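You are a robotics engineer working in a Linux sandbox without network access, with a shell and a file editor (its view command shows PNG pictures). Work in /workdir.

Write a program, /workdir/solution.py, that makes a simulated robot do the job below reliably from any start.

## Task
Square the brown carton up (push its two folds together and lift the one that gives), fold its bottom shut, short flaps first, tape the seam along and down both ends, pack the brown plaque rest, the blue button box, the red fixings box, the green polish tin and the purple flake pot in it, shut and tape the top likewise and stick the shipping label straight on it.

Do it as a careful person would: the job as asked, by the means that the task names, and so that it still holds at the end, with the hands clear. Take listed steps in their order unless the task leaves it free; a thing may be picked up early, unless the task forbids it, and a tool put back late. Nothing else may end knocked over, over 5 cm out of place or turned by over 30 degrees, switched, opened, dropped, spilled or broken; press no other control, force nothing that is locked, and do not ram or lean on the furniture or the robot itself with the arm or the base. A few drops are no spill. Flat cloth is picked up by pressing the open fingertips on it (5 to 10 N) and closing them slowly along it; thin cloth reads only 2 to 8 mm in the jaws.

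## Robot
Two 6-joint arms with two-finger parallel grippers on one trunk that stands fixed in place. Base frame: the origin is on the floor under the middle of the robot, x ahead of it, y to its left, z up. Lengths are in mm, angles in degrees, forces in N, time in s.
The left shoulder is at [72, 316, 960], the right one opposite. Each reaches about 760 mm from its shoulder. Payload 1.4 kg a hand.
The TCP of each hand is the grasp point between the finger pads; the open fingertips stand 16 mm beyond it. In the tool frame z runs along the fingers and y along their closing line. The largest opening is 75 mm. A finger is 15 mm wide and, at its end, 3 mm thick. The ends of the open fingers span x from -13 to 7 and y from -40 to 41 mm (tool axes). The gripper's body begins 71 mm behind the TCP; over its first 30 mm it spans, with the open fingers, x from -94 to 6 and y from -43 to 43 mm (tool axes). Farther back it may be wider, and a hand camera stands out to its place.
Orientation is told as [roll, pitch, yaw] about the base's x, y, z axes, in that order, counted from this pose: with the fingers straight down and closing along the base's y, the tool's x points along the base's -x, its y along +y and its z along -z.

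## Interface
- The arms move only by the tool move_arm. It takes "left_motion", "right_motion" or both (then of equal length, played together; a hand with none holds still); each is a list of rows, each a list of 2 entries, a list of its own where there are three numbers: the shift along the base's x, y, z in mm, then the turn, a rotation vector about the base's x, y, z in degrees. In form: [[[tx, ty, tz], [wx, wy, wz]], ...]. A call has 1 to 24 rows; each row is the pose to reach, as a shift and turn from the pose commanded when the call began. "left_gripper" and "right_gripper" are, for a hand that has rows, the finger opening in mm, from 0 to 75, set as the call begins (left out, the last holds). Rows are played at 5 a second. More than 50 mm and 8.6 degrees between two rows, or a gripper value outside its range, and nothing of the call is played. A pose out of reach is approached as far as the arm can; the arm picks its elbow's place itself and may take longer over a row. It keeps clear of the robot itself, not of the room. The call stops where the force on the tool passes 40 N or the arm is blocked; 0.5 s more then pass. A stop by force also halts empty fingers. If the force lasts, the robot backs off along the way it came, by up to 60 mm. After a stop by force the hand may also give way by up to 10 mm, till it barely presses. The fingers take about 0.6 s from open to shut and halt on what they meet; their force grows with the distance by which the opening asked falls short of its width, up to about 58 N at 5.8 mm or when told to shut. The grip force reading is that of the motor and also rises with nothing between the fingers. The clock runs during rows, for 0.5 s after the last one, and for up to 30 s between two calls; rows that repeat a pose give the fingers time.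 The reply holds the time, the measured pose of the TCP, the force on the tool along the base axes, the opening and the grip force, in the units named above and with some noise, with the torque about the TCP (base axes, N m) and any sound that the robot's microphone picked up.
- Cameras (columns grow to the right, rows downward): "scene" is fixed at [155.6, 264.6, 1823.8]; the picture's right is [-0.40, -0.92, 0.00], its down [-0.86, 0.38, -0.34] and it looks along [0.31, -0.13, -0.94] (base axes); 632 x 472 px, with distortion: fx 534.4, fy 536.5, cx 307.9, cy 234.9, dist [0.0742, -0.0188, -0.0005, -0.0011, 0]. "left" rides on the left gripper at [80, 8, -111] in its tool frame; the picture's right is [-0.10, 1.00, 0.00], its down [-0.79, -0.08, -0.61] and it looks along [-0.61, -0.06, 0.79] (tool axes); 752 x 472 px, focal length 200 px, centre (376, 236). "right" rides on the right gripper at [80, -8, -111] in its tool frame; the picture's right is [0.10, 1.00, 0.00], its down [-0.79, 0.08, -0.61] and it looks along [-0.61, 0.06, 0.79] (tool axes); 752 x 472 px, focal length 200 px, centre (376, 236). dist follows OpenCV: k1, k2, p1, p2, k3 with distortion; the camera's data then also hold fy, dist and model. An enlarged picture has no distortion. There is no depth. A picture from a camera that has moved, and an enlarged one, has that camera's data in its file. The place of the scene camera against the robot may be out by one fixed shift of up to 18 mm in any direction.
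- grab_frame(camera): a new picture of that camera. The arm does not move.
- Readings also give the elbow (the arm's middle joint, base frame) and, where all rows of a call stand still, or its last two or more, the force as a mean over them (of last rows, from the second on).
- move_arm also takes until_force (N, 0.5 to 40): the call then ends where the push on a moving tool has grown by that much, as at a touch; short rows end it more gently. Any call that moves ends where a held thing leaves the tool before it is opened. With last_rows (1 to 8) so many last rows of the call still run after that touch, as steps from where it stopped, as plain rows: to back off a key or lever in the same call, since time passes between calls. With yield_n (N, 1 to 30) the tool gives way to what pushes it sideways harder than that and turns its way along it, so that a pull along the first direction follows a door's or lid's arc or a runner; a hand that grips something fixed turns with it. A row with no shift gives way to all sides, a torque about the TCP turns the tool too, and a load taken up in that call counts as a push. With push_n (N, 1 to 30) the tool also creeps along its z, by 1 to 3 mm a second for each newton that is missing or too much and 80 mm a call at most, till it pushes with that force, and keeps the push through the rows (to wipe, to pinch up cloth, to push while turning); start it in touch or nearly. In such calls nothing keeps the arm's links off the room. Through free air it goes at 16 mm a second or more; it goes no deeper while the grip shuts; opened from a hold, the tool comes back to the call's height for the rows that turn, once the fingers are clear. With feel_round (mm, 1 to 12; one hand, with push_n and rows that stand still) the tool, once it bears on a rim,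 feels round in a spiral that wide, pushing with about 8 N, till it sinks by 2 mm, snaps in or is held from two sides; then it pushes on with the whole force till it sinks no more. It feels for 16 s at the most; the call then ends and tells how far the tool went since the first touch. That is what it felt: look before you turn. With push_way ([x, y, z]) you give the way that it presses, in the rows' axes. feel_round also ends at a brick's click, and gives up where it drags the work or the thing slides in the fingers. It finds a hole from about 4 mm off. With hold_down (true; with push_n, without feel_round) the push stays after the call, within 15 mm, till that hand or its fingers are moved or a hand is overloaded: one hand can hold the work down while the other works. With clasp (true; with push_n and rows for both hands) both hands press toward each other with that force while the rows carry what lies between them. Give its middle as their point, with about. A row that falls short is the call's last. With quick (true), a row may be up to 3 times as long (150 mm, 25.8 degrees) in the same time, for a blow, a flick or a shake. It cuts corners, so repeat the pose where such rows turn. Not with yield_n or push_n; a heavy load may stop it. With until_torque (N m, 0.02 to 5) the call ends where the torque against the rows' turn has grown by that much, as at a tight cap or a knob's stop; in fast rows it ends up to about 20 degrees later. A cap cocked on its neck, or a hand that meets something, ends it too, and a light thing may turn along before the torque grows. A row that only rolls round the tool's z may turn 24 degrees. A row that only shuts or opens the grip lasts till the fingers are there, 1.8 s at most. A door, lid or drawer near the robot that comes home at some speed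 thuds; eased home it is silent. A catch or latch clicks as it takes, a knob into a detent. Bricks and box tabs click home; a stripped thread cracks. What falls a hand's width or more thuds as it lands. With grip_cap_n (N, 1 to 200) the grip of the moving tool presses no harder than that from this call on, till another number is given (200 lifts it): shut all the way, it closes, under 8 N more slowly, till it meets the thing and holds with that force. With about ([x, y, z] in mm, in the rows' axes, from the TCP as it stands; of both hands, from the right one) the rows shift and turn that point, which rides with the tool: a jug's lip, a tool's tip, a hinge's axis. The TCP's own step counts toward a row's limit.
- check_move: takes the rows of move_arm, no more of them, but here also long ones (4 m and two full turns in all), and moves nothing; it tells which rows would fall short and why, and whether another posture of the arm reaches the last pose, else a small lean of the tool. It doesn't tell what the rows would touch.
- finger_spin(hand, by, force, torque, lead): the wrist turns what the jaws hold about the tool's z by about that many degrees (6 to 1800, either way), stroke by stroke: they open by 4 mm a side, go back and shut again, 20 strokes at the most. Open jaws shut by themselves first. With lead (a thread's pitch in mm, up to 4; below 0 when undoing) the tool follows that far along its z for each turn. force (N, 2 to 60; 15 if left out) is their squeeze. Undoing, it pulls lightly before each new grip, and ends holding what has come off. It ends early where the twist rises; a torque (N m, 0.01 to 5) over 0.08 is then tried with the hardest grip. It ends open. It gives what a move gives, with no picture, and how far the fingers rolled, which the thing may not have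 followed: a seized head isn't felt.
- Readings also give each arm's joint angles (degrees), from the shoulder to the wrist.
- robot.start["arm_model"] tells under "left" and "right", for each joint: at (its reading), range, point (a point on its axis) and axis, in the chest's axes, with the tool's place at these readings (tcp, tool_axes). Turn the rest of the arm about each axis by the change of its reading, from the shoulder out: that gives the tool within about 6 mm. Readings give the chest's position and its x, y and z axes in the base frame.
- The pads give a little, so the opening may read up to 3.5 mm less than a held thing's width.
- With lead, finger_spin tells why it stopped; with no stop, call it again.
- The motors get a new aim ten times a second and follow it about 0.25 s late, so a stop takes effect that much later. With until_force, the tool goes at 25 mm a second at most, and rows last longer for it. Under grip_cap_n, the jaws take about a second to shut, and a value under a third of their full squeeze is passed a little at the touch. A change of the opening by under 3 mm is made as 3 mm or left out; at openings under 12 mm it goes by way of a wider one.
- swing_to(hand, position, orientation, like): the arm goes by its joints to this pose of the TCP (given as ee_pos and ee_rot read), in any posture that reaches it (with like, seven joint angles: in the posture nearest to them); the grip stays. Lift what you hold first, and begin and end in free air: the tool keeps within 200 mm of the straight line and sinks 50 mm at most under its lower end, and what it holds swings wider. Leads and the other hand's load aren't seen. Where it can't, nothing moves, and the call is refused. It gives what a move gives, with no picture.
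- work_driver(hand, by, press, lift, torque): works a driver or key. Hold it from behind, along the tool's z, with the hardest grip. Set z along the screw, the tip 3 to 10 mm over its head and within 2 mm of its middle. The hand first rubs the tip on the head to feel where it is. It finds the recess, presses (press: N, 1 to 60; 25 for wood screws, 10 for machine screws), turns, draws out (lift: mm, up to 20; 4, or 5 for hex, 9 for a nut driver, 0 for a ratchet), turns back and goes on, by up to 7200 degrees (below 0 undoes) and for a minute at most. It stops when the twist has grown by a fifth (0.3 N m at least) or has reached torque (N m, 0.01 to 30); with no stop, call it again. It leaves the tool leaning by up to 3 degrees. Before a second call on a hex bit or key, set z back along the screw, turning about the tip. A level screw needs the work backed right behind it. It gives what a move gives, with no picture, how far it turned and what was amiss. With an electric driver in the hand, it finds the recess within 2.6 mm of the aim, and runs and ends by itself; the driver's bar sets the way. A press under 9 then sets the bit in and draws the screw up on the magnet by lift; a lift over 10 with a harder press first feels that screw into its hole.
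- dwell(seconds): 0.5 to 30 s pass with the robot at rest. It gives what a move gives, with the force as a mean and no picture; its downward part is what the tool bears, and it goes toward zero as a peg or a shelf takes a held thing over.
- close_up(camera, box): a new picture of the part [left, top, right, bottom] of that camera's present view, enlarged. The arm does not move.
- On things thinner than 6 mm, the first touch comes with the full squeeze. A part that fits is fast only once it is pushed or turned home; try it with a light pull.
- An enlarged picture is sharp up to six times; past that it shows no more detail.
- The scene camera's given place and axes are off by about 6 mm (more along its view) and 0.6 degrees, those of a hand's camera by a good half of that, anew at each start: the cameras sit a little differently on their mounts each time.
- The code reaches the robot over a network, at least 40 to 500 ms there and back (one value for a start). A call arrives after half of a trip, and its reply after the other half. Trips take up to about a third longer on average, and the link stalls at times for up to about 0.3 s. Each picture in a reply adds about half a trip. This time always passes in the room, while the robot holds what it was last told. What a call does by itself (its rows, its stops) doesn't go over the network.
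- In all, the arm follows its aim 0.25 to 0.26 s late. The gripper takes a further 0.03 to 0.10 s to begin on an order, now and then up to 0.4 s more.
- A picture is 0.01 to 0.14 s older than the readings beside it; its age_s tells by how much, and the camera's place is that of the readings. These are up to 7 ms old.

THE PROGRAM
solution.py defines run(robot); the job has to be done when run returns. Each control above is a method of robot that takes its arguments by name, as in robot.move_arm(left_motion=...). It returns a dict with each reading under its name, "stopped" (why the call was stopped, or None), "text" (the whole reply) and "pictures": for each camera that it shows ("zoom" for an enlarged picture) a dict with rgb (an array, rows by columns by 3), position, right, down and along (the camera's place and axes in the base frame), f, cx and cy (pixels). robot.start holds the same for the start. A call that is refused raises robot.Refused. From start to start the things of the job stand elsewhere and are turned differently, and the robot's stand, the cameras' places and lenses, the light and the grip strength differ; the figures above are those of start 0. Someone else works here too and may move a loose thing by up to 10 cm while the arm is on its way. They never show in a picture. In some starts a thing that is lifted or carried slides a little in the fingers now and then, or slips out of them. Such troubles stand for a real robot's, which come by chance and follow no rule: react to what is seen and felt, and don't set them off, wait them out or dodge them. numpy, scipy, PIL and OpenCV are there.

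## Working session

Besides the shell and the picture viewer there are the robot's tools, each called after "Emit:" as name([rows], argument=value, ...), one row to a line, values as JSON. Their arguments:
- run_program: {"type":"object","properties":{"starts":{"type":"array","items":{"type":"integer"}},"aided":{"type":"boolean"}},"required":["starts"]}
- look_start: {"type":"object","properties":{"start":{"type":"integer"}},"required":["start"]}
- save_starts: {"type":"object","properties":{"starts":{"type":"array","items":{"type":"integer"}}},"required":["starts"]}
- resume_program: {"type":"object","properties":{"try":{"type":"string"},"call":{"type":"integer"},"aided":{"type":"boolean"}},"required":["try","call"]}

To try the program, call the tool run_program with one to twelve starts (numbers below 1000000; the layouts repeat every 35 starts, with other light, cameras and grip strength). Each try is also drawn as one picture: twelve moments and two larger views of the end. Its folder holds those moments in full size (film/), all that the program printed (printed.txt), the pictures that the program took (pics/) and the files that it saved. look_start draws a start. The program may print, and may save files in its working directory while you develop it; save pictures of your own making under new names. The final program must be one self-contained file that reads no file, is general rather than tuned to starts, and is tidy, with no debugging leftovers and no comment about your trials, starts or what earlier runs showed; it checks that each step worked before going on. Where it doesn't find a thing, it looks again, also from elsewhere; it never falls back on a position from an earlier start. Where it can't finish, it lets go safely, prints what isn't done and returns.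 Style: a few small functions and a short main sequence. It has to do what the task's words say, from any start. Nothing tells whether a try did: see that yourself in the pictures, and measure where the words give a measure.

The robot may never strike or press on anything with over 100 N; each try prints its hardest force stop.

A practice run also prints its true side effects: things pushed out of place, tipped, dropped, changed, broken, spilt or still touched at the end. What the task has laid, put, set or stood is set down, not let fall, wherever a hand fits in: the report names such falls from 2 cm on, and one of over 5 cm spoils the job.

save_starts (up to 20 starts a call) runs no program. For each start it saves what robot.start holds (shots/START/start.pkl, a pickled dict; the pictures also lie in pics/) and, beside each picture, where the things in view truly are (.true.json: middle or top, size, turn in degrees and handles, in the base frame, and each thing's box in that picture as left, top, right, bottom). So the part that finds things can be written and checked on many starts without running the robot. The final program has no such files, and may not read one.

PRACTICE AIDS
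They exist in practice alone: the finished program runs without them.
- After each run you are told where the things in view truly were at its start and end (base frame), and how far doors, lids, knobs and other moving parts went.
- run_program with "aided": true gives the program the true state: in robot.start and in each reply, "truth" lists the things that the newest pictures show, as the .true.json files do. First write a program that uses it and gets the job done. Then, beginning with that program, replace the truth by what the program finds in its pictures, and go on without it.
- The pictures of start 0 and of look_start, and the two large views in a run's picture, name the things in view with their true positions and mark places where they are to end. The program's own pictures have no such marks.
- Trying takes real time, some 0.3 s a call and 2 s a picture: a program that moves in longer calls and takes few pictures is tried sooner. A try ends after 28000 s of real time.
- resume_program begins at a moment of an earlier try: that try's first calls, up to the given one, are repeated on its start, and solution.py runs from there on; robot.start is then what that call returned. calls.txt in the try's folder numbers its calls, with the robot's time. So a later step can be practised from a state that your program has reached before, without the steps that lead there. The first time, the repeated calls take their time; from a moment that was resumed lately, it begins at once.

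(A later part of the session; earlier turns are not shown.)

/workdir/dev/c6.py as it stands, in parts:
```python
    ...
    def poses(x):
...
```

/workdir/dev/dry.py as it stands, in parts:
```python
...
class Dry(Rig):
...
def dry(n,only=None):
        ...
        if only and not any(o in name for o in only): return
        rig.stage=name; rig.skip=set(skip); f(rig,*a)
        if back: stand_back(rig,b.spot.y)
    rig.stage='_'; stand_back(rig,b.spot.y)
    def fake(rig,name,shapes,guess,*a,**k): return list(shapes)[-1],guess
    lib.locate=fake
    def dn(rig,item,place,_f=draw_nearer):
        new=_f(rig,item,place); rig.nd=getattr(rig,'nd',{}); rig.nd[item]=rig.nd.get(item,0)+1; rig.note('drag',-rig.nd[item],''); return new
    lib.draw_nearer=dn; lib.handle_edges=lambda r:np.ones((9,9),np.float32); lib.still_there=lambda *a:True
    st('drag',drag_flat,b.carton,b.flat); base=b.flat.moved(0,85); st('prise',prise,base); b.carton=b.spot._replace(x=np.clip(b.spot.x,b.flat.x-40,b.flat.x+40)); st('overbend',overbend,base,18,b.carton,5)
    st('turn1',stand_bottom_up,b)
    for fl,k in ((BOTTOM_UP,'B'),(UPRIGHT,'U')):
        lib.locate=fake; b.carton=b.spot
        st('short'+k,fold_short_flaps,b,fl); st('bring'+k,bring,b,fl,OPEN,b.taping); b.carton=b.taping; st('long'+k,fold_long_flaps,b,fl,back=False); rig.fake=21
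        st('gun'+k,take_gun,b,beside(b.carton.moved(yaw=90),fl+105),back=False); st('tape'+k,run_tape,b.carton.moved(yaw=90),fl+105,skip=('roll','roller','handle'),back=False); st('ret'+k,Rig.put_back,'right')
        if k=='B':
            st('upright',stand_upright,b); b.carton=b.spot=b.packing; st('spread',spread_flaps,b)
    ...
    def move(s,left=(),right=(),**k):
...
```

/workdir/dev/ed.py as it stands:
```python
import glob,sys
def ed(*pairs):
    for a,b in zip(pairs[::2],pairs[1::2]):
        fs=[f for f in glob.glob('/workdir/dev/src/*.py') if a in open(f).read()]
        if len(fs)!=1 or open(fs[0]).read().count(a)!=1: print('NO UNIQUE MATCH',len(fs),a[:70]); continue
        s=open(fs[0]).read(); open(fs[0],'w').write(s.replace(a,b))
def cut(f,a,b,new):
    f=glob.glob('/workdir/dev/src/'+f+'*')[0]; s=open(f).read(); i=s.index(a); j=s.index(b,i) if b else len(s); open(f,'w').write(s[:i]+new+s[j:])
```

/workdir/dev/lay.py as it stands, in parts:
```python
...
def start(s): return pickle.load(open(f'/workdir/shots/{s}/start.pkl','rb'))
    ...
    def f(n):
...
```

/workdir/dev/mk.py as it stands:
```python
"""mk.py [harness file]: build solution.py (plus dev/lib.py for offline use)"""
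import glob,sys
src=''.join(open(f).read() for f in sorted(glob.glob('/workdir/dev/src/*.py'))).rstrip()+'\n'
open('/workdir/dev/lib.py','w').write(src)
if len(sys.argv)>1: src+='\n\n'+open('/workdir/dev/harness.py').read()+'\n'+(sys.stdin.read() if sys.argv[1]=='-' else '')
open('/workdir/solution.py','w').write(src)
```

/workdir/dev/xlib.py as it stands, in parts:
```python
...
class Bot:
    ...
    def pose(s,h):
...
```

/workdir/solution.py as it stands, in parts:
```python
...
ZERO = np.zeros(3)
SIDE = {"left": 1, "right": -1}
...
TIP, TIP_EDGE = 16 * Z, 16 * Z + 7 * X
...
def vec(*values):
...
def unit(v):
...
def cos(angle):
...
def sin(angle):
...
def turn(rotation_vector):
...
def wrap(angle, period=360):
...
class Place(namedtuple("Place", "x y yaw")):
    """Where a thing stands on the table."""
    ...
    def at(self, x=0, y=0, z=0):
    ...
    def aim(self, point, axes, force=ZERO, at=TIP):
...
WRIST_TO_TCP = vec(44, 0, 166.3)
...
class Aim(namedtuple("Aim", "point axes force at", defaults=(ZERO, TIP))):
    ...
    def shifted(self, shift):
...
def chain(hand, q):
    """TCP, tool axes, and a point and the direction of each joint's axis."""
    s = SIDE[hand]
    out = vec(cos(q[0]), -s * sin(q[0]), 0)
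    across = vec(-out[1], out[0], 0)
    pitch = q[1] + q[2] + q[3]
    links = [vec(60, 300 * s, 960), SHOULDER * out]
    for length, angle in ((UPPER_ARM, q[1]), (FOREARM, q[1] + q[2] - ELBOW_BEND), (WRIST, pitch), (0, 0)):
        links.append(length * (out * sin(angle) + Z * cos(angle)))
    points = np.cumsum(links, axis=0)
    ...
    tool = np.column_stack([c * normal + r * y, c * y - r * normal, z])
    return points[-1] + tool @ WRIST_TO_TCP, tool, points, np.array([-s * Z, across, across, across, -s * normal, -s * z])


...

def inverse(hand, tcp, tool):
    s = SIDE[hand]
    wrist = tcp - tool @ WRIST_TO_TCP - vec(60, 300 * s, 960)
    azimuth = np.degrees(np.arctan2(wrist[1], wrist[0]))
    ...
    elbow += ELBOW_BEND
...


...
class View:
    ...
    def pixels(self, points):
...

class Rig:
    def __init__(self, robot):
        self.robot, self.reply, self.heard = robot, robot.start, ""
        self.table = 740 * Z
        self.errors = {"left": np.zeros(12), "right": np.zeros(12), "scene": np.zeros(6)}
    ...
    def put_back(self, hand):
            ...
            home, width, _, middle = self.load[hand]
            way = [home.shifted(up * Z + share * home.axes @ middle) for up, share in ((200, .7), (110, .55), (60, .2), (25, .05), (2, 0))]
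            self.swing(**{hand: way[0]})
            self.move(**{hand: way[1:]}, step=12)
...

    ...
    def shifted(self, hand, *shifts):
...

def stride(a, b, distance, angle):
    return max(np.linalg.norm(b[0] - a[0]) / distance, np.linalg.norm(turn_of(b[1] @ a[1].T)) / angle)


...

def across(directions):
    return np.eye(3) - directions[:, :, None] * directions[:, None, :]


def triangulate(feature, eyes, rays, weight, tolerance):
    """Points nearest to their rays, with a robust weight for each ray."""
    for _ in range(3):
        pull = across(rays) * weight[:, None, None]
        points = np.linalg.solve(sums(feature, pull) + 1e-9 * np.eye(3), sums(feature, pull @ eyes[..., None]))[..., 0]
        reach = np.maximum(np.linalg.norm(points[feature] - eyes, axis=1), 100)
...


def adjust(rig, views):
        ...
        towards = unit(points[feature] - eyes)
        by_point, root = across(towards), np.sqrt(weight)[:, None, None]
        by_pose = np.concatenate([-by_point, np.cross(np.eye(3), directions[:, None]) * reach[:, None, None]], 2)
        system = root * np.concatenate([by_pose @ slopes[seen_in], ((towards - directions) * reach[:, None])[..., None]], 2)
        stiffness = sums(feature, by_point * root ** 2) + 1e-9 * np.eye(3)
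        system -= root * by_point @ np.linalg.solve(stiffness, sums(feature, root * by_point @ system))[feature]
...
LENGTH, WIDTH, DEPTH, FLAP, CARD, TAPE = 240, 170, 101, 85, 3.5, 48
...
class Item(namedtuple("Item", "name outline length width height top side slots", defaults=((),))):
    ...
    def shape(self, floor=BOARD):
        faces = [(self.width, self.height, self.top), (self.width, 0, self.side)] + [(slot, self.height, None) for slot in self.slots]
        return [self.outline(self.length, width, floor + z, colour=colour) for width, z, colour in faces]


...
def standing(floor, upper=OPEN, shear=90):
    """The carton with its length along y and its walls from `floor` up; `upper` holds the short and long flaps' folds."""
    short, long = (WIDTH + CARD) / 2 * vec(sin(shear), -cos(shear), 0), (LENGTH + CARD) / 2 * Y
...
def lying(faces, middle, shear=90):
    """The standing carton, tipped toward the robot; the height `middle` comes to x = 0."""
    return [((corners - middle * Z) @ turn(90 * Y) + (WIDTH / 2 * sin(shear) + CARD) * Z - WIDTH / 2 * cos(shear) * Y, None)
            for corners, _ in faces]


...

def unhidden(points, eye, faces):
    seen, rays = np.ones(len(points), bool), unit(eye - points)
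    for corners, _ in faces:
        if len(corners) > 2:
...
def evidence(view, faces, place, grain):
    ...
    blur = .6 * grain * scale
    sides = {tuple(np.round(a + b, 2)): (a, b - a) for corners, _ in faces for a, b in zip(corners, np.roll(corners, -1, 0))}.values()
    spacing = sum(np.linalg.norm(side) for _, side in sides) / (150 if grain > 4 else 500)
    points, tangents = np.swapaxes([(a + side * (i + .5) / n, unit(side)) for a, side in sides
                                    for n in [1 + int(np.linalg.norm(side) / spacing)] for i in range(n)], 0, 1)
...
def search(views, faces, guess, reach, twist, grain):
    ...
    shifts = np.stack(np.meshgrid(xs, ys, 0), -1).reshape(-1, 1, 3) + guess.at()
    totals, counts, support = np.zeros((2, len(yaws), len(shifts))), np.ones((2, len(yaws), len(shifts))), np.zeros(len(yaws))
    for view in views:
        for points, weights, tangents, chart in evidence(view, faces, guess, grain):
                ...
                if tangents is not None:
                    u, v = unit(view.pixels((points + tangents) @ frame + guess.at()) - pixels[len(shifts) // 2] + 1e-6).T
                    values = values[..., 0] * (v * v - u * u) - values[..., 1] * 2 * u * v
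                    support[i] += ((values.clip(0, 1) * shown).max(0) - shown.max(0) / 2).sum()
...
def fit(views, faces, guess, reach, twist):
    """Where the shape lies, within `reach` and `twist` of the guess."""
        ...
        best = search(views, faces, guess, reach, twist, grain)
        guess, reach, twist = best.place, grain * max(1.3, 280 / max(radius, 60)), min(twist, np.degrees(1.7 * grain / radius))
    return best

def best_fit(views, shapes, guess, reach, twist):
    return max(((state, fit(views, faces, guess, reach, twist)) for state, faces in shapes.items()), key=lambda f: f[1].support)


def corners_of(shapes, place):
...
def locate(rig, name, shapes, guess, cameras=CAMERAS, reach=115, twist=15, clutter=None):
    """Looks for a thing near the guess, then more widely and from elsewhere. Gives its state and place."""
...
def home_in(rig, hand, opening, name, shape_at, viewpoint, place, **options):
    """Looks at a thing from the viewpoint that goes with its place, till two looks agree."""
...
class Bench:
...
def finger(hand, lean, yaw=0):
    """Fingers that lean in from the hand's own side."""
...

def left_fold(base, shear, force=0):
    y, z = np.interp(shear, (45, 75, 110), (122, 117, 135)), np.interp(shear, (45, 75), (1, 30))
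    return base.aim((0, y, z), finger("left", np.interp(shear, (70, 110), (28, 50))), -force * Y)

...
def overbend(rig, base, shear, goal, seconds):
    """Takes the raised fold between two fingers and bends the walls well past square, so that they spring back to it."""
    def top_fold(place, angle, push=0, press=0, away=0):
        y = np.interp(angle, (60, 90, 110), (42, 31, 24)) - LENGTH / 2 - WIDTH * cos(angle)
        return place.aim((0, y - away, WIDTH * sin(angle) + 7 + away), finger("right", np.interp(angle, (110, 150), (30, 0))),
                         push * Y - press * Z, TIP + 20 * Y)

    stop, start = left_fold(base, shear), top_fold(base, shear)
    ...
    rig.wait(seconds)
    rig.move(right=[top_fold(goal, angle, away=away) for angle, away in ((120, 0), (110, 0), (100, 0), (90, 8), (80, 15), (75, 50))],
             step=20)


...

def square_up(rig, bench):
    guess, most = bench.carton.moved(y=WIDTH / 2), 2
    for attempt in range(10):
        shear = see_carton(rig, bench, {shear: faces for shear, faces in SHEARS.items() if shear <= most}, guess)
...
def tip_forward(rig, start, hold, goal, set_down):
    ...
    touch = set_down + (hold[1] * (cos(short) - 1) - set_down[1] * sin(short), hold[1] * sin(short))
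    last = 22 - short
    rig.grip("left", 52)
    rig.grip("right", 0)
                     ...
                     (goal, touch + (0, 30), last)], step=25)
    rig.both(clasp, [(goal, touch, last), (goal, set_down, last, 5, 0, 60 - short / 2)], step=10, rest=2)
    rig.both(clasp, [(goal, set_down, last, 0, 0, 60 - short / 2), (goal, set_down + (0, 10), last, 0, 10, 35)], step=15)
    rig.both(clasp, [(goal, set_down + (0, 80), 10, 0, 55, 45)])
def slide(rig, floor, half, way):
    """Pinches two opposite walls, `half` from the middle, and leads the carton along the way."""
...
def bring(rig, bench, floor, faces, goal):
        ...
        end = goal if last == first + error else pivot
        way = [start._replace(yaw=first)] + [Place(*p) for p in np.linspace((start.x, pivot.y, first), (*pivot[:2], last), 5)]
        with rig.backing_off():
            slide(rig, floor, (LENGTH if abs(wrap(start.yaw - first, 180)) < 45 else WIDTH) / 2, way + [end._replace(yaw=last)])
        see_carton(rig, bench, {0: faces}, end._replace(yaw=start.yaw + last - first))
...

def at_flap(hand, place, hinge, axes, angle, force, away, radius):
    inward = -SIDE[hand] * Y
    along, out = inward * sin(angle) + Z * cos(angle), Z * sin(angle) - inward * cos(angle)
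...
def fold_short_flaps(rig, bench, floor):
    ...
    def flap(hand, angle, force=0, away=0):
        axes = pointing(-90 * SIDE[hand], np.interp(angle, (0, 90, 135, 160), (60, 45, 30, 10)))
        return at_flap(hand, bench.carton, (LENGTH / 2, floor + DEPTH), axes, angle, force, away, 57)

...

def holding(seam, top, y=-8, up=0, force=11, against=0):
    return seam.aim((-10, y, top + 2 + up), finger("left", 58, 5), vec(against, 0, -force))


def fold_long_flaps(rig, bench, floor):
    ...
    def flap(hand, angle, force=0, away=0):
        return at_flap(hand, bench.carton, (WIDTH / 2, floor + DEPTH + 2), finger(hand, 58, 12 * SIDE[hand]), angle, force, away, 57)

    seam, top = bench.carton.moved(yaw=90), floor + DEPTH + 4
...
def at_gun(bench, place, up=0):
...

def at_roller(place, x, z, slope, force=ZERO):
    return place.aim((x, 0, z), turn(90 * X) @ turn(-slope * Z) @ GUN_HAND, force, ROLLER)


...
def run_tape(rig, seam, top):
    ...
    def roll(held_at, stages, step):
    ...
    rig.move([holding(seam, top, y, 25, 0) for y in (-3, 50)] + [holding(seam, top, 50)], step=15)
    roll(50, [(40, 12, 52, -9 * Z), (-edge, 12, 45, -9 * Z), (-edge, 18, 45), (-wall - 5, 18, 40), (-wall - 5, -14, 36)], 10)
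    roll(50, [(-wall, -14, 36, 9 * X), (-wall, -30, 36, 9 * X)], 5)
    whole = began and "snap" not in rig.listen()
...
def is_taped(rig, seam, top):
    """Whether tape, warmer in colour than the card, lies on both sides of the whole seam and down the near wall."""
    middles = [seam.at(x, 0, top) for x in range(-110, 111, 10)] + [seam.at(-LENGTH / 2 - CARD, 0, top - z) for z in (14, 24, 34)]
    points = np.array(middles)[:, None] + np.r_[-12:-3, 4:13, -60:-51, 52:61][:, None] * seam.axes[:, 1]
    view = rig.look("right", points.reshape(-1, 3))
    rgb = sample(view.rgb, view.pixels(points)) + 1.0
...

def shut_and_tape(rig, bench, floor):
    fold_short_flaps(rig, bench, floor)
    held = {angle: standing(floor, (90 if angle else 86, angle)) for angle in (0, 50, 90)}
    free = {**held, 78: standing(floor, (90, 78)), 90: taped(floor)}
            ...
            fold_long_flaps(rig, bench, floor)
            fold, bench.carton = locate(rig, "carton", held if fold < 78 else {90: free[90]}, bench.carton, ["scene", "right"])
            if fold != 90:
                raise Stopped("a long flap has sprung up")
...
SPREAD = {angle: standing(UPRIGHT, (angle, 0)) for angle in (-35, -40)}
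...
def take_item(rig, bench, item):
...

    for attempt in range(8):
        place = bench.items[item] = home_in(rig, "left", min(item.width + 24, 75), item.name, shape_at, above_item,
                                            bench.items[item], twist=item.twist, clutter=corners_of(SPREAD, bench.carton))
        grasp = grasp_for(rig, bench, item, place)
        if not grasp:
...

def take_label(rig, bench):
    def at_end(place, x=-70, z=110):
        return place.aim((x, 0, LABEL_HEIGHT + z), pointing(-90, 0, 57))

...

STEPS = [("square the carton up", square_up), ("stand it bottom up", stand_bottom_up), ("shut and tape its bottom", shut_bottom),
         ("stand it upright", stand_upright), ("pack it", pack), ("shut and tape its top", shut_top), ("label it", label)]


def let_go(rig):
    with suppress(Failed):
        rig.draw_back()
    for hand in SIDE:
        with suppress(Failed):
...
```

```bash
cd /workdir/dev; python - <<'E'
from ed import *
ed('''    return points[-1] + tool @ WRIST_TO_TCP, tool, points, np.array([-s * Z, across, across, across, -s * normal, -s * z])
''','''    directions = np.array([-s * Z, across, across, across, -s * normal, -s * z])
    return points[-1] + tool @ WRIST_TO_TCP, tool, points, directions
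''',
'''            way = [home.shifted(up * Z + share * home.axes @ middle) for up, share in ((200, .7), (110, .55), (60, .2), (25, .05), (2, 0))]
''','''            arc = (200, .7), (110, .55), (60, .2), (25, .05), (2, 0)
            way = [home.shifted(up * Z + share * home.axes @ middle) for up, share in arc]
''',
'''        system = root * np.concatenate([by_pose @ slopes[seen_in], ((towards - directions) * reach[:, None])[..., None]], 2)
''','''        residual = (towards - directions) * reach[:, None]
        system = root * np.concatenate([by_pose @ slopes[seen_in], residual[..., None]], 2)
''',
'''        faces = [(self.width, self.height, self.top), (self.width, 0, self.side)] + [(slot, self.height, None) for slot in self.slots]
''','''        faces = [(self.width, self.height, self.top), (self.width, 0, self.side)]
        faces += [(slot, self.height, None) for slot in self.slots]
''',
'''"""The carton with its length along y and its walls from `floor` up; `upper` holds the short and long flaps' folds."""''',
'''"""The carton, its length along y and its walls from `floor` up; `upper` holds the short and long flaps' folds."""''',
'''    return [((corners - middle * Z) @ turn(90 * Y) + (WIDTH / 2 * sin(shear) + CARD) * Z - WIDTH / 2 * cos(shear) * Y, None)
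            for corners, _ in faces]
''','''    shift = vec(0, -WIDTH / 2 * cos(shear), WIDTH / 2 * sin(shear) + CARD)
    return [((corners - middle * Z) @ turn(90 * Y) + shift, None) for corners, _ in faces]
''',
'''    sides = {tuple(np.round(a + b, 2)): (a, b - a) for corners, _ in faces for a, b in zip(corners, np.roll(corners, -1, 0))}.values()
''','''    sides = {tuple(np.round(a + b, 2)): (a, b - a)
             for corners, _ in faces for a, b in zip(corners, np.roll(corners, -1, 0))}.values()
''',
'''    totals, counts, support = np.zeros((2, len(yaws), len(shifts))), np.ones((2, len(yaws), len(shifts))), np.zeros(len(yaws))
''','''    totals, support = np.zeros((2, len(yaws), len(shifts))), np.zeros(len(yaws))
    counts = np.ones_like(totals)
''',
'''                    u, v = unit(view.pixels((points + tangents) @ frame + guess.at()) - pixels[len(shifts) // 2] + 1e-6).T
''','''                    ahead = view.pixels((points + tangents) @ frame + guess.at())
                    u, v = unit(ahead - pixels[len(shifts) // 2] + 1e-6).T
''',
'''        guess, reach, twist = best.place, grain * max(1.3, 280 / max(radius, 60)), min(twist, np.degrees(1.7 * grain / radius))
''','''        guess, reach = best.place, grain * max(1.3, 280 / max(radius, 60))
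        twist = min(twist, np.degrees(1.7 * grain / radius))
''',
'''    return max(((state, fit(views, faces, guess, reach, twist)) for state, faces in shapes.items()), key=lambda f: f[1].support)
''','''    fits = {state: fit(views, faces, guess, reach, twist) for state, faces in shapes.items()}
    return max(fits.items(), key=lambda pair: pair[1].support)
''',
'''"""Takes the raised fold between two fingers and bends the walls well past square, so that they spring back to it."""''',
'''"""Takes the raised fold between the fingers and bends the walls past square, so that they spring back to it."""''',
'''        return place.aim((0, y - away, WIDTH * sin(angle) + 7 + away), finger("right", np.interp(angle, (110, 150), (30, 0))),
                         push * Y - press * Z, TIP + 20 * Y)
''','''        axes = finger("right", np.interp(angle, (110, 150), (30, 0)))
        return place.aim((0, y - away, WIDTH * sin(angle) + 7 + away), axes, push * Y - press * Z, TIP + 20 * Y)
''',
'''    rig.move(right=[top_fold(goal, angle, away=away) for angle, away in ((120, 0), (110, 0), (100, 0), (90, 8), (80, 15), (75, 50))],
             step=20)
''','''    release = (120, 0), (110, 0), (100, 0), (90, 8), (80, 15), (75, 50)
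    rig.move(right=[top_fold(goal, angle, away=away) for angle, away in release], step=20)
''',
'''    last = 22 - short
''','''    last, spread = 22 - short, 60 - short / 2
''',
'''last, 5, 0, 60 - short / 2)]''','''last, 5, 0, spread)]''','''last, 0, 0, 60 - short / 2),''','''last, 0, 0, spread),''',
'''        way = [start._replace(yaw=first)] + [Place(*p) for p in np.linspace((start.x, pivot.y, first), (*pivot[:2], last), 5)]
''','''        way = [Place(*p) for p in np.linspace((start.x, pivot.y, first), (*pivot[:2], last), 5)]
        breadth = LENGTH if abs(wrap(start.yaw - first, 180)) < 45 else WIDTH
''',
'''slide(rig, floor, (LENGTH if abs(wrap(start.yaw - first, 180)) < 45 else WIDTH) / 2, way + [end._replace(yaw=last)])''',
'''slide(rig, floor, breadth / 2, [start._replace(yaw=first), *way, end._replace(yaw=last)])''',
'''        return at_flap(hand, bench.carton, (WIDTH / 2, floor + DEPTH + 2), finger(hand, 58, 12 * SIDE[hand]), angle, force, away, 57)
''','''        axes = finger(hand, 58, 12 * SIDE[hand])
        return at_flap(hand, bench.carton, (WIDTH / 2, floor + DEPTH + 2), axes, angle, force, away)
''',
'''axes, angle, force, away, 57)''','''axes, angle, force, away)''',
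'''def at_flap(hand, place, hinge, axes, angle, force, away, radius):
''','''def at_flap(hand, place, hinge, axes, angle, force, away, radius=57):
    """On the outside of the hand's own flap, folded by this angle; `hinge` is the crease's half span and height."""
''',
'''    for _ in range(3):
        place = home_in(rig, "right", 55, "tape gun", shape_at, lambda place: at_gun(bench, place, 170), place, twist=30)
''','''    for _ in range(3):
        place = home_in(rig, "right", 55, "tape gun", shape_at, lambda seen: at_gun(bench, seen, 170), place, twist=30)
''',
'''    roll(50, [(40, 12, 52, -9 * Z), (-edge, 12, 45, -9 * Z), (-edge, 18, 45), (-wall - 5, 18, 40), (-wall - 5, -14, 36)], 10)
''','''    hop = (-edge, 18, 45), (-wall - 5, 18, 40), (-wall - 5, -14, 36)
    roll(50, [(40, 12, 52, -9 * Z), (-edge, 12, 45, -9 * Z), *hop], 10)
''',
'''    middles = [seam.at(x, 0, top) for x in range(-110, 111, 10)] + [seam.at(-LENGTH / 2 - CARD, 0, top - z) for z in (14, 24, 34)]
''','''    middles = [seam.at(x, 0, top) for x in range(-110, 111, 10)]
    middles += [seam.at(-LENGTH / 2 - CARD, 0, top - z) for z in (14, 24, 34)]
''',
'''            fold, bench.carton = locate(rig, "carton", held if fold < 78 else {90: free[90]}, bench.carton, ["scene", "right"])
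''','''            shapes = held if fold < 78 else {90: free[90]}
            fold, bench.carton = locate(rig, "carton", shapes, bench.carton, ["scene", "right"])
''',
'''    for attempt in range(8):
        place = bench.items[item] = home_in(rig, "left", min(item.width + 24, 75), item.name, shape_at, above_item,
                                            bench.items[item], twist=item.twist, clutter=corners_of(SPREAD, bench.carton))
''','''    opening, carton = min(item.width + 24, 75), corners_of(SPREAD, bench.carton)
    for attempt in range(8):
        place = bench.items[item] = home_in(rig, "left", opening, item.name, shape_at, above_item, bench.items[item],
                                            twist=item.twist, clutter=carton)
''',
'''STEPS = [("square the carton up", square_up), ("stand it bottom up", stand_bottom_up), ("shut and tape its bottom", shut_bottom),
         ("stand it upright", stand_upright), ("pack it", pack), ("shut and tape its top", shut_top), ("label it", label)]
''','''STEPS = [("square the carton up", square_up),
         ("stand it bottom up", stand_bottom_up),
         ("shut and tape its bottom", shut_bottom),
         ("stand it upright", stand_upright),
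         ("pack it", pack),
         ("shut and tape its top", shut_top),
         ("label it", label)]
''',
# docstrings
'''def inverse(hand, tcp, tool):
''','''def inverse(hand, tcp, tool):
    """The joint angles, elbow up, that give this pose."""
''',
'''class Rig:
''','''class Rig:
    """Moves the hands to true aims: it allows for joint offsets and sag, and pushes by the joints' stiffness."""

''',
'''def left_fold(base, shear, force=0):
''','''def left_fold(base, shear, force=0):
    """The left finger as a stop beside the left fold, with the walls opened by `shear`."""
''',
'''def square_up(rig, bench):
''','''def square_up(rig, bench):
    """Drags, prises or overbends the carton, as its looks call for, till it stands square."""
''',
'''def holding(seam, top, y=-8, up=0, force=11, against=0):
''','''def holding(seam, top, y=-8, up=0, force=11, against=0):
    """The left finger, laid across the shut flaps."""
''',
'''def at_roller(place, x, z, slope, force=ZERO):
''','''def at_roller(place, x, z, slope, force=ZERO):
    """The gun upright over the place's x axis, its roller at (x, z) and its nose down by `slope`."""
''',
'''def shut_and_tape(rig, bench, floor):
''','''def shut_and_tape(rig, bench, floor):
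    """Shuts the upper end, short flaps first, and tapes it till a whole strip is heard and seen."""
''',
'''def take_label(rig, bench):
''','''def take_label(rig, bench):
    """Pinches the label's free end, rising as that tilts in the fingers, and peels it off the feeder."""
''',
'''def let_go(rig):
''','''def let_go(rig):
    """Leaves the work: what is held is set down, and the hands go clear."""
''',
'''def stride(a, b, distance, angle):
''','''def stride(a, b, distance, angle):
    """How many steps of this distance and angle lie between two poses."""
''',
'''def unhidden(points, eye, faces):
''','''def unhidden(points, eye, faces):
    """Which points no face hides from the eye."""
''',
'''def across(directions):
''','''def flattening(directions):
''','across(rays)','flattening(rays)','across(towards)','flattening(towards)')
E
python mk.py; awk 'length>120 {print FNR": "$0}' ../solution.py; sed -i 's/lib.draw_nearer=dn;/lib.draw_nearer=dn; Dry.lag=lambda s,h:ZERO;/' dry.py; python dry.py 2>&1 | cut -c1-200 | tail -32; python mk.py - </dev/null
```

```text
drag       | lean(8): -12#1l -12#8r -9#24r -9#11l
prise      | gap(29): 0#27r:roll 1#7r:roll 1#24r:roll 3#14r:roll | lean(1): -5#11r
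overbend   | gap(4): 6#14l:brown pla 8#20r:roll 10#16r:roll 11#30r:roll | lean(2): -10#11r -5#27r
turn1      | gap(7): 11#31r:roll 11#13r:roll 11#16r:roll 11#25r:roll | lean(19): -11#11l -8#27l -6#33l -6#6r
shortB    
bringB     | lean(35): -26#11l -23#27l -22#8l -22#6l
longB     
gunB       | gap(35): 6#15r:handle 6#5r:handle 6#3r:handle 6#2r:handle
tapeB      | lean(35): -12#11r -8#33r -8#10r -8#0r
retB       | gap(35): 6#15r:handle 6#5r:handle 6#3r:handle 6#2r:handle | lean(1): -5#11r
upright    | gap(25): 1#28r:roll 3#13r:roll 4#23r:roll 4#4r:roll | lean(35): -26#11l -23#27l -22#8l -22#6l
spread    
take brow  | lean(10): -4#23l -4#30l -4#1l -3#22l | drag(4): -2#4 -1#15 -1#20 -1#33
put brow   | gap(35): 2#33l:wall0 2#10l:wall0 3#14l:flap 3#26l:wall0 | lean(13): -7#14l -5#23l -4#30l -4#1l
take gree 
put gree   | gap(35): 6#14l:wall1 6#24l:wall1 6#19l:wall1 6#13l:wall1
take purp  | lean(8): -3#30l -3#18l -3#0l -3#21l
put purp   | gap(35): 7#14l:wall1 10#24l:wall1 10#19l:wall1 10#13l:wall1 | lean(14): -9#14l -5#24l -4#30l -4#18l
take red   | lean(1): -3#13l | drag(4): -1#9 -1#10 -1#17 -1#27
put red    | gap(35): 1#11l:wall0 1#27l:wall0 1#33l:wall0 1#10l:wall0 | lean(1): -3#13l
take blue  | lean(15): -4#30l -4#6l -4#31l -3#23l | drag(8): -2#9 -1#12 -1#13 -1#17
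put blue   | gap(35): 0#14l:wall1 3#24l:wall1 4#19l:wall1 4#13l:wall1 | lean(22): -10#14l -6#24l -5#30l -4#6l
shortU     | lean(1): -5#14r
bringU     | gap(31): 5#14r:plate 5#24r:plate 5#19r:plate 5#13r:plate | lean(35): -27#11l -23#27l -23#8l -23#6l
longU     
gunU       | gap(35): 6#15r:handle 6#5r:handle 6#3r:handle 6#2r:handle
tapeU      | lean(35): -8#11r -6#33r -5#10r -5#0r
retU       | gap(35): 6#15r:handle 6#5r:handle 6#3r:handle 6#2r:handle | lean(1): -5#11r
```

Emit:
run_program(starts=[37,39,41,43,44,45,48,50,55,59,62,68])

```text
start 37: the program ran to its end; ended at 953 s after 393 calls; force stops 0; side effects: none; picture: runs/086_start37/film.png
truly, at the start (base frame, mm): brown carton middle [382.0, 37.0, 742.0], turned -107.0 degrees; brown plaque rest middle [500.0, 488.0, 767.0], turned -26.0 degrees; brown carton inside top [339.0, 50.0, 828.0], turned -107.0 degrees; blue button box middle [353.0, 293.0, 769.0], turned -26.0 degrees; red fixings box middle [467.0, 332.0, 770.0], turned -26.0 degrees; green polish tin middle [430.0, 439.0, 766.0], turned -26.0 degrees; purple flake pot middle [374.0, 381.0, 774.0], turned -26.0 degrees; shipping label middle [303.0, -522.0, 830.0], turned -93.0 degrees; brown carton back bottom flap middle [243.0, -98.0, 752.0], turned to 0.0 degrees (shut 90.0, open 0.0); brown carton front bottom flap middle [292.0, 64.0, 742.0], turned to 0.0 degrees (shut 90.0, open 0.0); brown carton left bottom flap middle [306.0, 97.0, 749.0], turned to 0.0 degrees (shut 90.0, open 0.0); brown carton back wall middle [333.0, -125.0, 752.0], turned to 178.0 degrees (shut 90.0, open 0.0); brown carton left wall middle [392.0, 71.0, 749.0], turned to 2.0 degrees (shut 90.0, open 0.0); order board middle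 [433.0, 376.0, 747.0], turned -26.0 degrees; brown carton back top flap middle [423.0, -152.0, 752.0], turned to 0.0 degrees (shut 90.0, open 0.0); brown carton front top flap middle [472.0, 10.0, 742.0], turned to 0.0 degrees (shut 90.0, open 0.0)
truly, at the end (base frame, mm): brown carton middle [464.0, -128.0, 792.0], turned -169.0 degrees; brown carton inside top [448.0, -43.0, 748.0], turned -169.0 degrees; shipping label middle [452.0, -82.0, 845.0], turned -78.0 degrees; red tape gun middle [353.0, -372.0, 784.0], turned -5.0 degrees; brown carton right top flap middle [370.0, -58.0, 839.0], turned to 90.0 degrees (shut 90.0, open 0.0); brown carton front top flap middle [456.0, -86.0, 843.0], turned to 90.2 degrees (shut 90.0, open 0.0); brown carton right wall middle [328.0, -67.0, 792.0], turned to 89.8 degrees (shut 90.0, open 0.0); order board middle [433.0, 376.0, 747.0], turned -26.0 degrees; label feeder middle [329.0, -524.0, 792.0], turned -93.0 degrees; brown carton back top flap middle [439.0, 0.0, 843.0], turned to 90.2 degrees (shut 90.0, open 0.0); packing board middle [351.0, -453.0, 747.0], turned -93.0 degrees; brown carton back wall middle [430.0, 42.0, 792.0], turned to 90.2 degrees (shut 90.0, open 0.0); brown carton left top flap middle [524.0, -28.0, 839.0], turned to 90.0 degrees (shut 90.0, open 0.0); brown carton front bottom flap middle [456.0, -86.0, 742.0], turned to 90.0 degrees (shut 90.0, open 0.0)
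truly, parts that move: brown carton back bottom flap turns from 90 (shut) to 0 (open) degrees: 0 at the start, 0 to 90.3 on the way, 90 at the end; brown carton front bottom flap turns from 90 (shut) to 0 (open) degrees: 0 at the start, 0 to 90.3 on the way, 90 at the end; brown carton left bottom flap turns from 90 (shut) to 0 (open) degrees: 0 at the start, 0 to 143.6 on the way, 89.7 at the end; brown carton back wall turns from 90 (shut) to 0 (open) degrees: 178 at the start, 45 to 178 on the way, 90.2 at the end; brown carton left wall turns from 90 (shut) to 0 (open) degrees: 2 at the start, 2 to 135 on the way, 89.8 at the end; brown carton back top flap turns from 90 (shut) to 0 (open) degrees: 0 at the start, -1 to 90.3 on the way, 90.2 at the end; brown carton front top flap turns from 90 (shut) to 0 (open) degrees: 0 at the start, -4.2 to 90.3 on the way, 90.2 at the end; brown carton right top flap turns from 90 (shut) to 0 (open) degrees: -0 at the start, -73.7 to 135.2 on the way, 90 at the end

start 39: the program ran to its end; ended at 1062 s after 415 calls; force stops 0; side effects: none; picture: runs/086_start39/film.png
truly, at the start (base frame, mm): brown carton middle [445.0, 123.0, 742.0], turned -94.0 degrees; brown plaque rest middle [736.0, 408.0, 767.0], turned -91.0 degrees; brown carton inside top [400.0, 126.0, 828.0], turned -94.0 degrees; blue button box middle [496.0, 458.0, 769.0], turned -91.0 degrees; red fixings box middle [580.0, 371.0, 770.0], turned -91.0 degrees; green polish tin middle [661.0, 450.0, 766.0], turned -91.0 degrees; purple flake pot middle [585.0, 476.0, 774.0], turned -91.0 degrees; shipping label middle [455.0, -414.0, 830.0], turned -88.0 degrees; brown carton back bottom flap middle [340.0, -41.0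, 752.0], turned to 0.0 degrees (shut 90.0, open 0.0); brown carton right bottom flap middle [342.0, -76.0, 745.0], turned to -0.0 degrees (shut 90.0, open 0.0); brown carton front bottom flap middle [351.0, 129.0, 742.0], turned to 0.0 degrees (shut 90.0, open 0.0); brown carton back wall middle [434.0, -47.0, 752.0], turned to 178.0 degrees (shut 90.0, open 0.0); brown carton left bottom flap middle [357.0, 164.0, 749.0], turned to 0.0 degrees (shut 90.0, open 0.0); brown carton left wall middle [447.0, 158.0, 749.0], turned to 2.0 degrees (shut 90.0, open 0.0); brown carton back top flap middle [528.0, -53.0, 752.0], turned to 0.0 degrees (shut 90.0, open 0.0); brown carton front top flap middle [539.0, 117.0, 742.0], turned to 0.0 degrees (shut 90.0, open 0.0)
truly, at the end (base frame, mm): brown carton middle [471.0, -128.0, 792.0], turned -167.0 degrees; brown plaque rest middle [492.0, -76.0, 759.0], turned 13.0 degrees; brown carton inside top [451.0, -44.0, 748.0], turned -167.0 degrees; shipping label middle [455.0, -79.0, 845.0], turned -76.0 degrees; brown carton right top flap middle [374.0, -62.0, 839.0], turned to 90.0 degrees (shut 90.0, open 0.0); brown carton front top flap middle [461.0, -86.0, 843.0], turned to 90.2 degrees (shut 90.0, open 0.0); brown carton right wall middle [332.0, -72.0, 792.0], turned to 89.9 degrees (shut 90.0, open 0.0); red tape gun middle [491.0, -253.0, 784.0], turned 0.0 degrees; brown carton back top flap middle [440.0, -1.0, 843.0], turned to 90.1 degrees (shut 90.0, open 0.0); label feeder middle [481.0, -413.0, 792.0], turned -88.0 degrees; brown carton left top flap middle [527.0, -26.0, 839.0], turned to 90.0 degrees (shut 90.0, open 0.0); packing board middle [498.0, -340.0, 747.0], turned -88.0 degrees; brown carton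 back wall middle [431.0, 41.0, 792.0], turned to 90.1 degrees (shut 90.0, open 0.0); brown carton front bottom flap middle [461.0, -86.0, 742.0], turned to 90.0 degrees (shut 90.0, open 0.0)
truly, parts that move: brown carton back bottom flap turns from 90 (shut) to 0 (open) degrees: 0 at the start, -4.1 to 90.3 on the way, 90 at the end; brown carton right bottom flap turns from 90 (shut) to 0 (open) degrees: -0 at the start, -0 to 142.4 on the way, 89.7 at the end; brown carton front bottom flap turns from 90 (shut) to 0 (open) degrees: 0 at the start, -3.9 to 90.3 on the way, 90 at the end; brown carton back wall turns from 90 (shut) to 0 (open) degrees: 178 at the start, 45 to 178 on the way, 90.1 at the end; brown carton left bottom flap turns from 90 (shut) to 0 (open) degrees: 0 at the start, 0 to 145.1 on the way, 89.7 at the end; brown carton left wall turns from 90 (shut) to 0 (open) degrees: 2 at the start, 2 to 120.9 on the way, 89.9 at the end; brown carton back top flap turns from 90 (shut) to 0 (open) degrees: 0 at the start, 0 to 90.3 on the way, 90.1 at the end; brown carton front top flap turns from 90 (shut) to 0 (open) degrees: 0 at the start, -8.4 to 90.3 on the way, 90.2 at the end

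start 41: the program ran to its end; ended at 832 s after 386 calls; force stops 0; side effects: none; picture: runs/086_start41/film.png
truly, at the start (base frame, mm): brown carton middle [512.0, 27.0, 742.0], turned -89.0 degrees; brown plaque rest middle [486.0, 492.0, 767.0], turned 43.0 degrees; brown carton inside top [467.0, 27.0, 828.0], turned -89.0 degrees; blue button box middle [619.0, 287.0, 769.0], turned 43.0 degrees; red fixings box middle [622.0, 407.0, 770.0], turned 43.0 degrees; green polish tin middle [509.0, 410.0, 766.0], turned 43.0 degrees; purple flake pot middle [544.0, 337.0, 774.0], turned 43.0 degrees; shipping label middle [494.0, -530.0, 830.0], turned -92.0 degrees; brown carton back bottom flap middle [421.0, -144.0, 752.0], turned to 0.0 degrees (shut 90.0, open 0.0); brown carton front bottom flap middle [418.0, 26.0, 742.0], turned to 0.0 degrees (shut 90.0, open 0.0); brown carton left bottom flap middle [421.0, 61.0, 749.0], turned to 0.0 degrees (shut 90.0, open 0.0); brown carton back wall middle [515.0, -143.0, 752.0], turned to 178.0 degrees (shut 90.0, open 0.0); brown carton left wall middle [511.0, 62.0, 749.0], turned to 2.0 degrees (shut 90.0, open 0.0); brown carton back top flap middle [609.0, -141.0, 752.0], turned to 0.0 degrees (shut 90.0, open 0.0); brown carton front top flap middle [606.0, 29.0, 742.0], turned to 0.0 degrees (shut 90.0, open 0.0); brown carton left top flap middle [601.0, 64.0, 749.0], turned to 0.0 degrees (shut 90.0, open 0.0)
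truly, at the end (base frame, mm): brown carton middle [464.0, -121.0, 792.0], turned -167.0 degrees; brown carton inside top [444.0, -36.0, 748.0], turned -167.0 degrees; blue button box middle [492.0, 4.0, 761.0], turned -169.0 degrees; shipping label middle [458.0, -74.0, 845.0], turned -78.0 degrees; brown carton right top flap middle [367.0, -54.0, 839.0], turned to 90.0 degrees (shut 90.0, open 0.0); brown carton front top flap middle [454.0, -79.0, 843.0], turned to 90.3 degrees (shut 90.0, open 0.0); brown carton back top flap middle [434.0, 6.0, 843.0], turned to 90.2 degrees (shut 90.0, open 0.0); brown carton right wall middle [325.0, -64.0, 792.0], turned to 89.8 degrees (shut 90.0, open 0.0); brown carton back wall middle [424.0, 48.0, 792.0], turned to 90.2 degrees (shut 90.0, open 0.0); red tape gun middle [541.0, -375.0, 784.0], turned -5.0 degrees; brown carton left top flap middle [520.0, -18.0, 839.0], turned to 90.0 degrees (shut 90.0, open 0.0)
truly, parts that move: brown carton back bottom flap turns from 90 (shut) to 0 (open) degrees: 0 at the start, -1.4 to 90.3 on the way, 90 at the end; brown carton front bottom flap turns from 90 (shut) to 0 (open) degrees: 0 at the start, -1.4 to 90.3 on the way, 90 at the end; brown carton left bottom flap turns from 90 (shut) to 0 (open) degrees: 0 at the start, 0 to 145 on the way, 89.7 at the end; brown carton back wall turns from 90 (shut) to 0 (open) degrees: 178 at the start, 45 to 178 on the way, 90.2 at the end; brown carton left wall turns from 90 (shut) to 0 (open) degrees: 2 at the start, 2 to 120.8 on the way, 89.8 at the end; brown carton back top flap turns from 90 (shut) to 0 (open) degrees: 0 at the start, -0.9 to 90.3 on the way, 90.2 at the end; brown carton front top flap turns from 90 (shut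) to 0 (open) degrees: 0 at the start, -3.8 to 90.3 on the way, 90.3 at the end; brown carton left top flap turns from 90 (shut) to 0 (open) degrees: 0 at the start, -76.4 to 137.2 on the way, 90 at the end

start 43: the program ran to its end; ended at 1063 s after 493 calls; force stops 0; side effects: none; picture: runs/086_start43/film.png
truly, at the start (base frame, mm): brown carton middle [483.0, 92.0, 742.0], turned -73.0 degrees; brown plaque rest middle [615.0, 543.0, 767.0], turned -4.0 degrees; brown carton inside top [440.0, 79.0, 828.0], turned -73.0 degrees; blue button box middle [551.0, 307.0, 769.0], turned -4.0 degrees; red fixings box middle [642.0, 386.0, 770.0], turned -4.0 degrees; green polish tin middle [569.0, 472.0, 766.0], turned -4.0 degrees; purple flake pot middle [538.0, 397.0, 774.0], turned -4.0 degrees; shipping label middle [518.0, -437.0, 830.0], turned -90.0 degrees; brown carton front bottom flap middle [393.0, 64.0, 742.0], turned to 0.0 degrees (shut 90.0, open 0.0); brown carton left bottom flap middle [387.0, 99.0, 749.0], turned to 0.0 degrees (shut 90.0, open 0.0); brown carton back bottom flap middle [443.0, -98.0, 752.0], turned to 0.0 degrees (shut 90.0, open 0.0); brown carton right bottom flap middle [457.0, -130.0, 745.0], turned to -0.0 degrees (shut 90.0, open 0.0); brown carton left wall middle [473.0, 125.0, 749.0], turned to 2.0 degrees (shut 90.0, open 0.0); brown carton back wall middle [533.0, -71.0, 752.0], turned to 178.0 degrees (shut 90.0, open 0.0); brown carton right wall middle [543.0, -104.0, 745.0], turned to 2.0 degrees (shut 90.0, open 0.0); brown carton left top flap middle [559.0, 152.0, 749.0], turned to 0.0 degrees (shut 90.0, open 0.0)
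truly, at the end (base frame, mm): brown carton middle [476.0, -139.0, 792.0], turned -170.0 degrees; brown carton inside top [462.0, -53.0, 748.0], turned -170.0 degrees; blue button box middle [514.0, -16.0, 761.0], turned -172.0 degrees; red fixings box middle [392.0, -105.0, 762.0], turned -173.0 degrees; shipping label middle [467.0, -91.0, 845.0], turned -80.0 degrees; brown carton right top flap middle [384.0, -66.0, 839.0], turned to 90.0 degrees (shut 90.0, open 0.0); brown carton front top flap middle [469.0, -96.0, 843.0], turned to 90.2 degrees (shut 90.0, open 0.0); brown carton right wall middle [341.0, -73.0, 792.0], turned to 89.8 degrees (shut 90.0, open 0.0); brown carton back top flap middle [454.0, -10.0, 843.0], turned to 90.2 degrees (shut 90.0, open 0.0); brown carton left top flap middle [539.0, -40.0, 839.0], turned to 90.0 degrees (shut 90.0, open 0.0); red tape gun middle [560.0, -278.0, 784.0], turned -2.0 degrees; brown carton back wall middle [447.0, 33.0, 792.0], turned to 90.2 degrees (shut 90.0, open 0.0); label feeder middle [544.0, -437.0, 792.0], turned -90.0 degrees; brown carton front bottom flap middle [469.0, -96.0, 742.0], turned to 90.0 degrees (shut 90.0, open 0.0)
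truly, parts that move: brown carton front bottom flap turns from 90 (shut) to 0 (open) degrees: 0 at the start, -0.8 to 90.3 on the way, 90 at the end; brown carton left bottom flap turns from 90 (shut) to 0 (open) degrees: 0 at the start, 0 to 146.1 on the way, 89.7 at the end; brown carton back bottom flap turns from 90 (shut) to 0 (open) degrees: 0 at the start, -0.8 to 90.3 on the way, 90 at the end; brown carton right bottom flap turns from 90 (shut) to 0 (open) degrees: -0 at the start, -0 to 144 on the way, 89.7 at the end; brown carton left wall turns from 90 (shut) to 0 (open) degrees: 2 at the start, 2 to 116.7 on the way, 89.8 at the end; brown carton back wall turns from 90 (shut) to 0 (open) degrees: 178 at the start, 45 to 178 on the way, 90.2 at the end; brown carton right wall turns from 90 (shut) to 0 (open) degrees: 2 at the start, 2 to 135 on the way, 89.8 at the end; brown carton left top flap turns from 90 (shut) to 0 (open) degrees: 0 at the start, -76.4 to 137.2 on the way, 90 at the end

start 44: the program ran to its end; ended at 884 s after 397 calls; force stops 0; side effects: none; picture: runs/086_start44/film.png
truly, at the start (base frame, mm): brown plaque rest middle [536.0, 378.0, 767.0], turned 85.0 degrees; brown carton inside top [448.0, 102.0, 828.0], turned -89.0 degrees; blue button box middle [771.0, 311.0, 769.0], turned 85.0 degrees; red fixings box middle [694.0, 403.0, 770.0], turned 85.0 degrees; green polish tin middle [607.0, 331.0, 766.0], turned 85.0 degrees; purple flake pot middle [681.0, 299.0, 774.0], turned 85.0 degrees; shipping label middle [457.0, -497.0, 830.0], turned -86.0 degrees; brown carton back bottom flap middle [401.0, -68.0, 752.0], turned to 0.0 degrees (shut 90.0, open 0.0); brown carton right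 bottom flap middle [405.0, -103.0, 745.0], turned to -0.0 degrees (shut 90.0, open 0.0); brown carton left bottom flap middle [403.0, 137.0, 749.0], turned to 0.0 degrees (shut 90.0, open 0.0); brown carton front bottom flap middle [399.0, 102.0, 742.0], turned to 0.0 degrees (shut 90.0, open 0.0); brown carton back wall middle [495.0, -67.0, 752.0], turned to 178.0 degrees (shut 90.0, open 0.0); brown carton left wall middle [493.0, 138.0, 749.0], turned to 2.0 degrees (shut 90.0, open 0.0); brown carton right wall middle [495.0, -102.0, 745.0], turned to 2.0 degrees (shut 90.0, open 0.0); brown carton left top flap middle [583.0, 139.0, 749.0], turned to 0.0 degrees (shut 90.0, open 0.0); brown carton back top flap middle [589.0, -66.0, 752.0], turned to 0.0 degrees (shut 90.0, open 0.0)
truly, at the end (base frame, mm): brown carton middle [466.0, -136.0, 792.0], turned -168.0 degrees; brown plaque rest middle [487.0, -81.0, 759.0], turned -169.0 degrees; brown carton inside top [448.0, -51.0, 748.0], turned -168.0 degrees; blue button box middle [500.0, -14.0, 761.0], turned 10.0 degrees; red fixings box middle [378.0, -105.0, 762.0], turned -169.0 degrees; green polish tin middle [369.0, -44.0, 758.0], turned -89.0 degrees; purple flake pot middle [429.0, -33.0, 762.0], turned -80.0 degrees; shipping label middle [453.0, -90.0, 845.0], turned -78.0 degrees; brown carton right top flap middle [371.0, -67.0, 839.0], turned to 90.0 degrees (shut 90.0, open 0.0); brown carton front top flap middle [457.0, -94.0, 843.0], turned to 90.2 degrees (shut 90.0, open 0.0); brown carton right wall middle [329.0, -76.0, 792.0], turned to 89.8 degrees (shut 90.0, open 0.0); red tape gun middle [487.0, -338.0, 784.0], turned 1.0 degrees; brown carton back top flap middle [439.0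, -8.0, 843.0], turned to 90.2 degrees (shut 90.0, open 0.0); brown carton back wall middle [430.0, 34.0, 792.0], turned to 90.2 degrees (shut 90.0, open 0.0); label feeder middle [482.0, -495.0, 792.0], turned -86.0 degrees; brown carton left top flap middle [525.0, -35.0, 839.0], turned to 90.0 degrees (shut 90.0, open 0.0)
truly, parts that move: brown carton back bottom flap turns from 90 (shut) to 0 (open) degrees: 0 at the start, 0 to 90.3 on the way, 90 at the end; brown carton right bottom flap turns from 90 (shut) to 0 (open) degrees: -0 at the start, -0 to 145.8 on the way, 89.7 at the end; brown carton left bottom flap turns from 90 (shut) to 0 (open) degrees: 0 at the start, 0 to 145.6 on the way, 89.7 at the end; brown carton front bottom flap turns from 90 (shut) to 0 (open) degrees: 0 at the start, 0 to 90.3 on the way, 90 at the end; brown carton back wall turns from 90 (shut) to 0 (open) degrees: 178 at the start, 45 to 178 on the way, 90.2 at the end; brown carton left wall turns from 90 (shut) to 0 (open) degrees: 2 at the start, 2 to 119.6 on the way, 89.8 at the end; brown carton right wall turns from 90 (shut) to 0 (open) degrees: 2 at the start, 2 to 135 on the way, 89.8 at the end; brown carton left top flap turns from 90 (shut) to 0 (open) degrees: 0 at the start, -77.9 to 137.2 on the way, 90 at the end

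start 45: the program ran to its end; ended at 988 s after 463 calls; force stops 0; side effects: none; picture: runs/086_start45/film.png
truly, at the start (base frame, mm): brown plaque rest middle [594.0, 568.0, 767.0], turned 37.0 degrees; brown carton inside top [418.0, 134.0, 828.0], turned -98.0 degrees; blue button box middle [701.0, 349.0, 769.0], turned 37.0 degrees; red fixings box middle [719.0, 468.0, 770.0], turned 37.0 degrees; green polish tin middle [607.0, 484.0, 766.0], turned 37.0 degrees; purple flake pot middle [633.0, 407.0, 774.0], turned 37.0 degrees; shipping label middle [445.0, -387.0, 830.0], turned -95.0 degrees; brown carton back bottom flap middle [345.0, -27.0, 752.0], turned to 0.0 degrees (shut 90.0, open 0.0); brown carton right bottom flap middle [344.0, -62.0, 745.0], turned to -0.0 degrees (shut 90.0, open 0.0); brown carton back wall middle [438.0, -40.0, 752.0], turned to 178.0 degrees (shut 90.0, open 0.0); brown carton right wall middle [433.0, -75.0, 745.0], turned to 2.0 degrees (shut 90.0, open 0.0); brown carton front bottom flap middle [370.0, 141.0, 742.0], turned to 0.0 degrees (shut 90.0, open 0.0); brown carton left bottom flap middle [379.0, 175.0, 749.0], turned to 0.0 degrees (shut 90.0, open 0.0); brown carton back top flap middle [531.0, -54.0, 752.0], turned to 0.0 degrees (shut 90.0, open 0.0); brown carton left wall middle [468.0, 162.0, 749.0], turned to 2.0 degrees (shut 90.0, open 0.0); brown carton right top flap middle [522.0, -88.0, 745.0], turned to -0.0 degrees (shut 90.0, open 0.0)
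truly, at the end (base frame, mm): brown carton middle [479.0, -135.0, 792.0], turned -173.0 degrees; brown carton inside top [469.0, -49.0, 748.0], turned -173.0 degrees; blue button box middle [521.0, -16.0, 761.0], turned -173.0 degrees; red fixings box middle [393.0, -98.0, 762.0], turned -173.0 degrees; purple flake pot middle [444.0, -48.0, 765.0], turned -106.0 degrees; shipping label middle [475.0, -91.0, 845.0], turned -83.0 degrees; brown carton right top flap middle [390.0, -58.0, 839.0], turned to 90.0 degrees (shut 90.0, open 0.0); brown carton front top flap middle [474.0, -92.0, 843.0], turned to 90.2 degrees (shut 90.0, open 0.0); brown carton right wall middle [348.0, -63.0, 792.0], turned to 89.8 degrees (shut 90.0, open 0.0); brown carton back top flap middle [463.0, -5.0, 843.0], turned to 90.2 degrees (shut 90.0, open 0.0); red tape gun middle [501.0, -239.0, 784.0], turned -8.0 degrees; label feeder middle [471.0, -390.0, 792.0], turned -95.0 degrees; brown carton left top flap middle [547.0, -39.0, 839.0], turned to 90.0 degrees (shut 90.0, open 0.0); packing board middle [497.0, -320.0, 747.0], turned -95.0 degrees; brown carton front bottom flap middle [474.0, -92.0, 742.0], turned to 90.0 degrees (shut 90.0, open 0.0); brown carton back wall middle [458.0, 38.0, 792.0], turned to 90.2 degrees (shut 90.0, open 0.0)
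truly, parts that move: brown carton back bottom flap turns from 90 (shut) to 0 (open) degrees: 0 at the start, -1.5 to 90.3 on the way, 90 at the end; brown carton right bottom flap turns from 90 (shut) to 0 (open) degrees: -0 at the start, -0 to 141.8 on the way, 89.7 at the end; brown carton back wall turns from 90 (shut) to 0 (open) degrees: 178 at the start, 45 to 178 on the way, 90.2 at the end; brown carton right wall turns from 90 (shut) to 0 (open) degrees: 2 at the start, 2 to 135 on the way, 89.8 at the end; brown carton front bottom flap turns from 90 (shut) to 0 (open) degrees: 0 at the start, -1.4 to 90.3 on the way, 90 at the end; brown carton left bottom flap turns from 90 (shut) to 0 (open) degrees: 0 at the start, 0 to 148 on the way, 89.7 at the end; brown carton back top flap turns from 90 (shut) to 0 (open) degrees: 0 at the start, -0.1 to 90.3 on the way, 90.2 at the end; brown carton left wall turns from 90 (shut) to 0 (open) degrees: 2 at the start, 2 to 118.4 on the way, 89.8 at the end

start 48: the program ran to its end; ended at 944 s after 398 calls; force stops 0; side effects: none; picture: runs/086_start48/film.png
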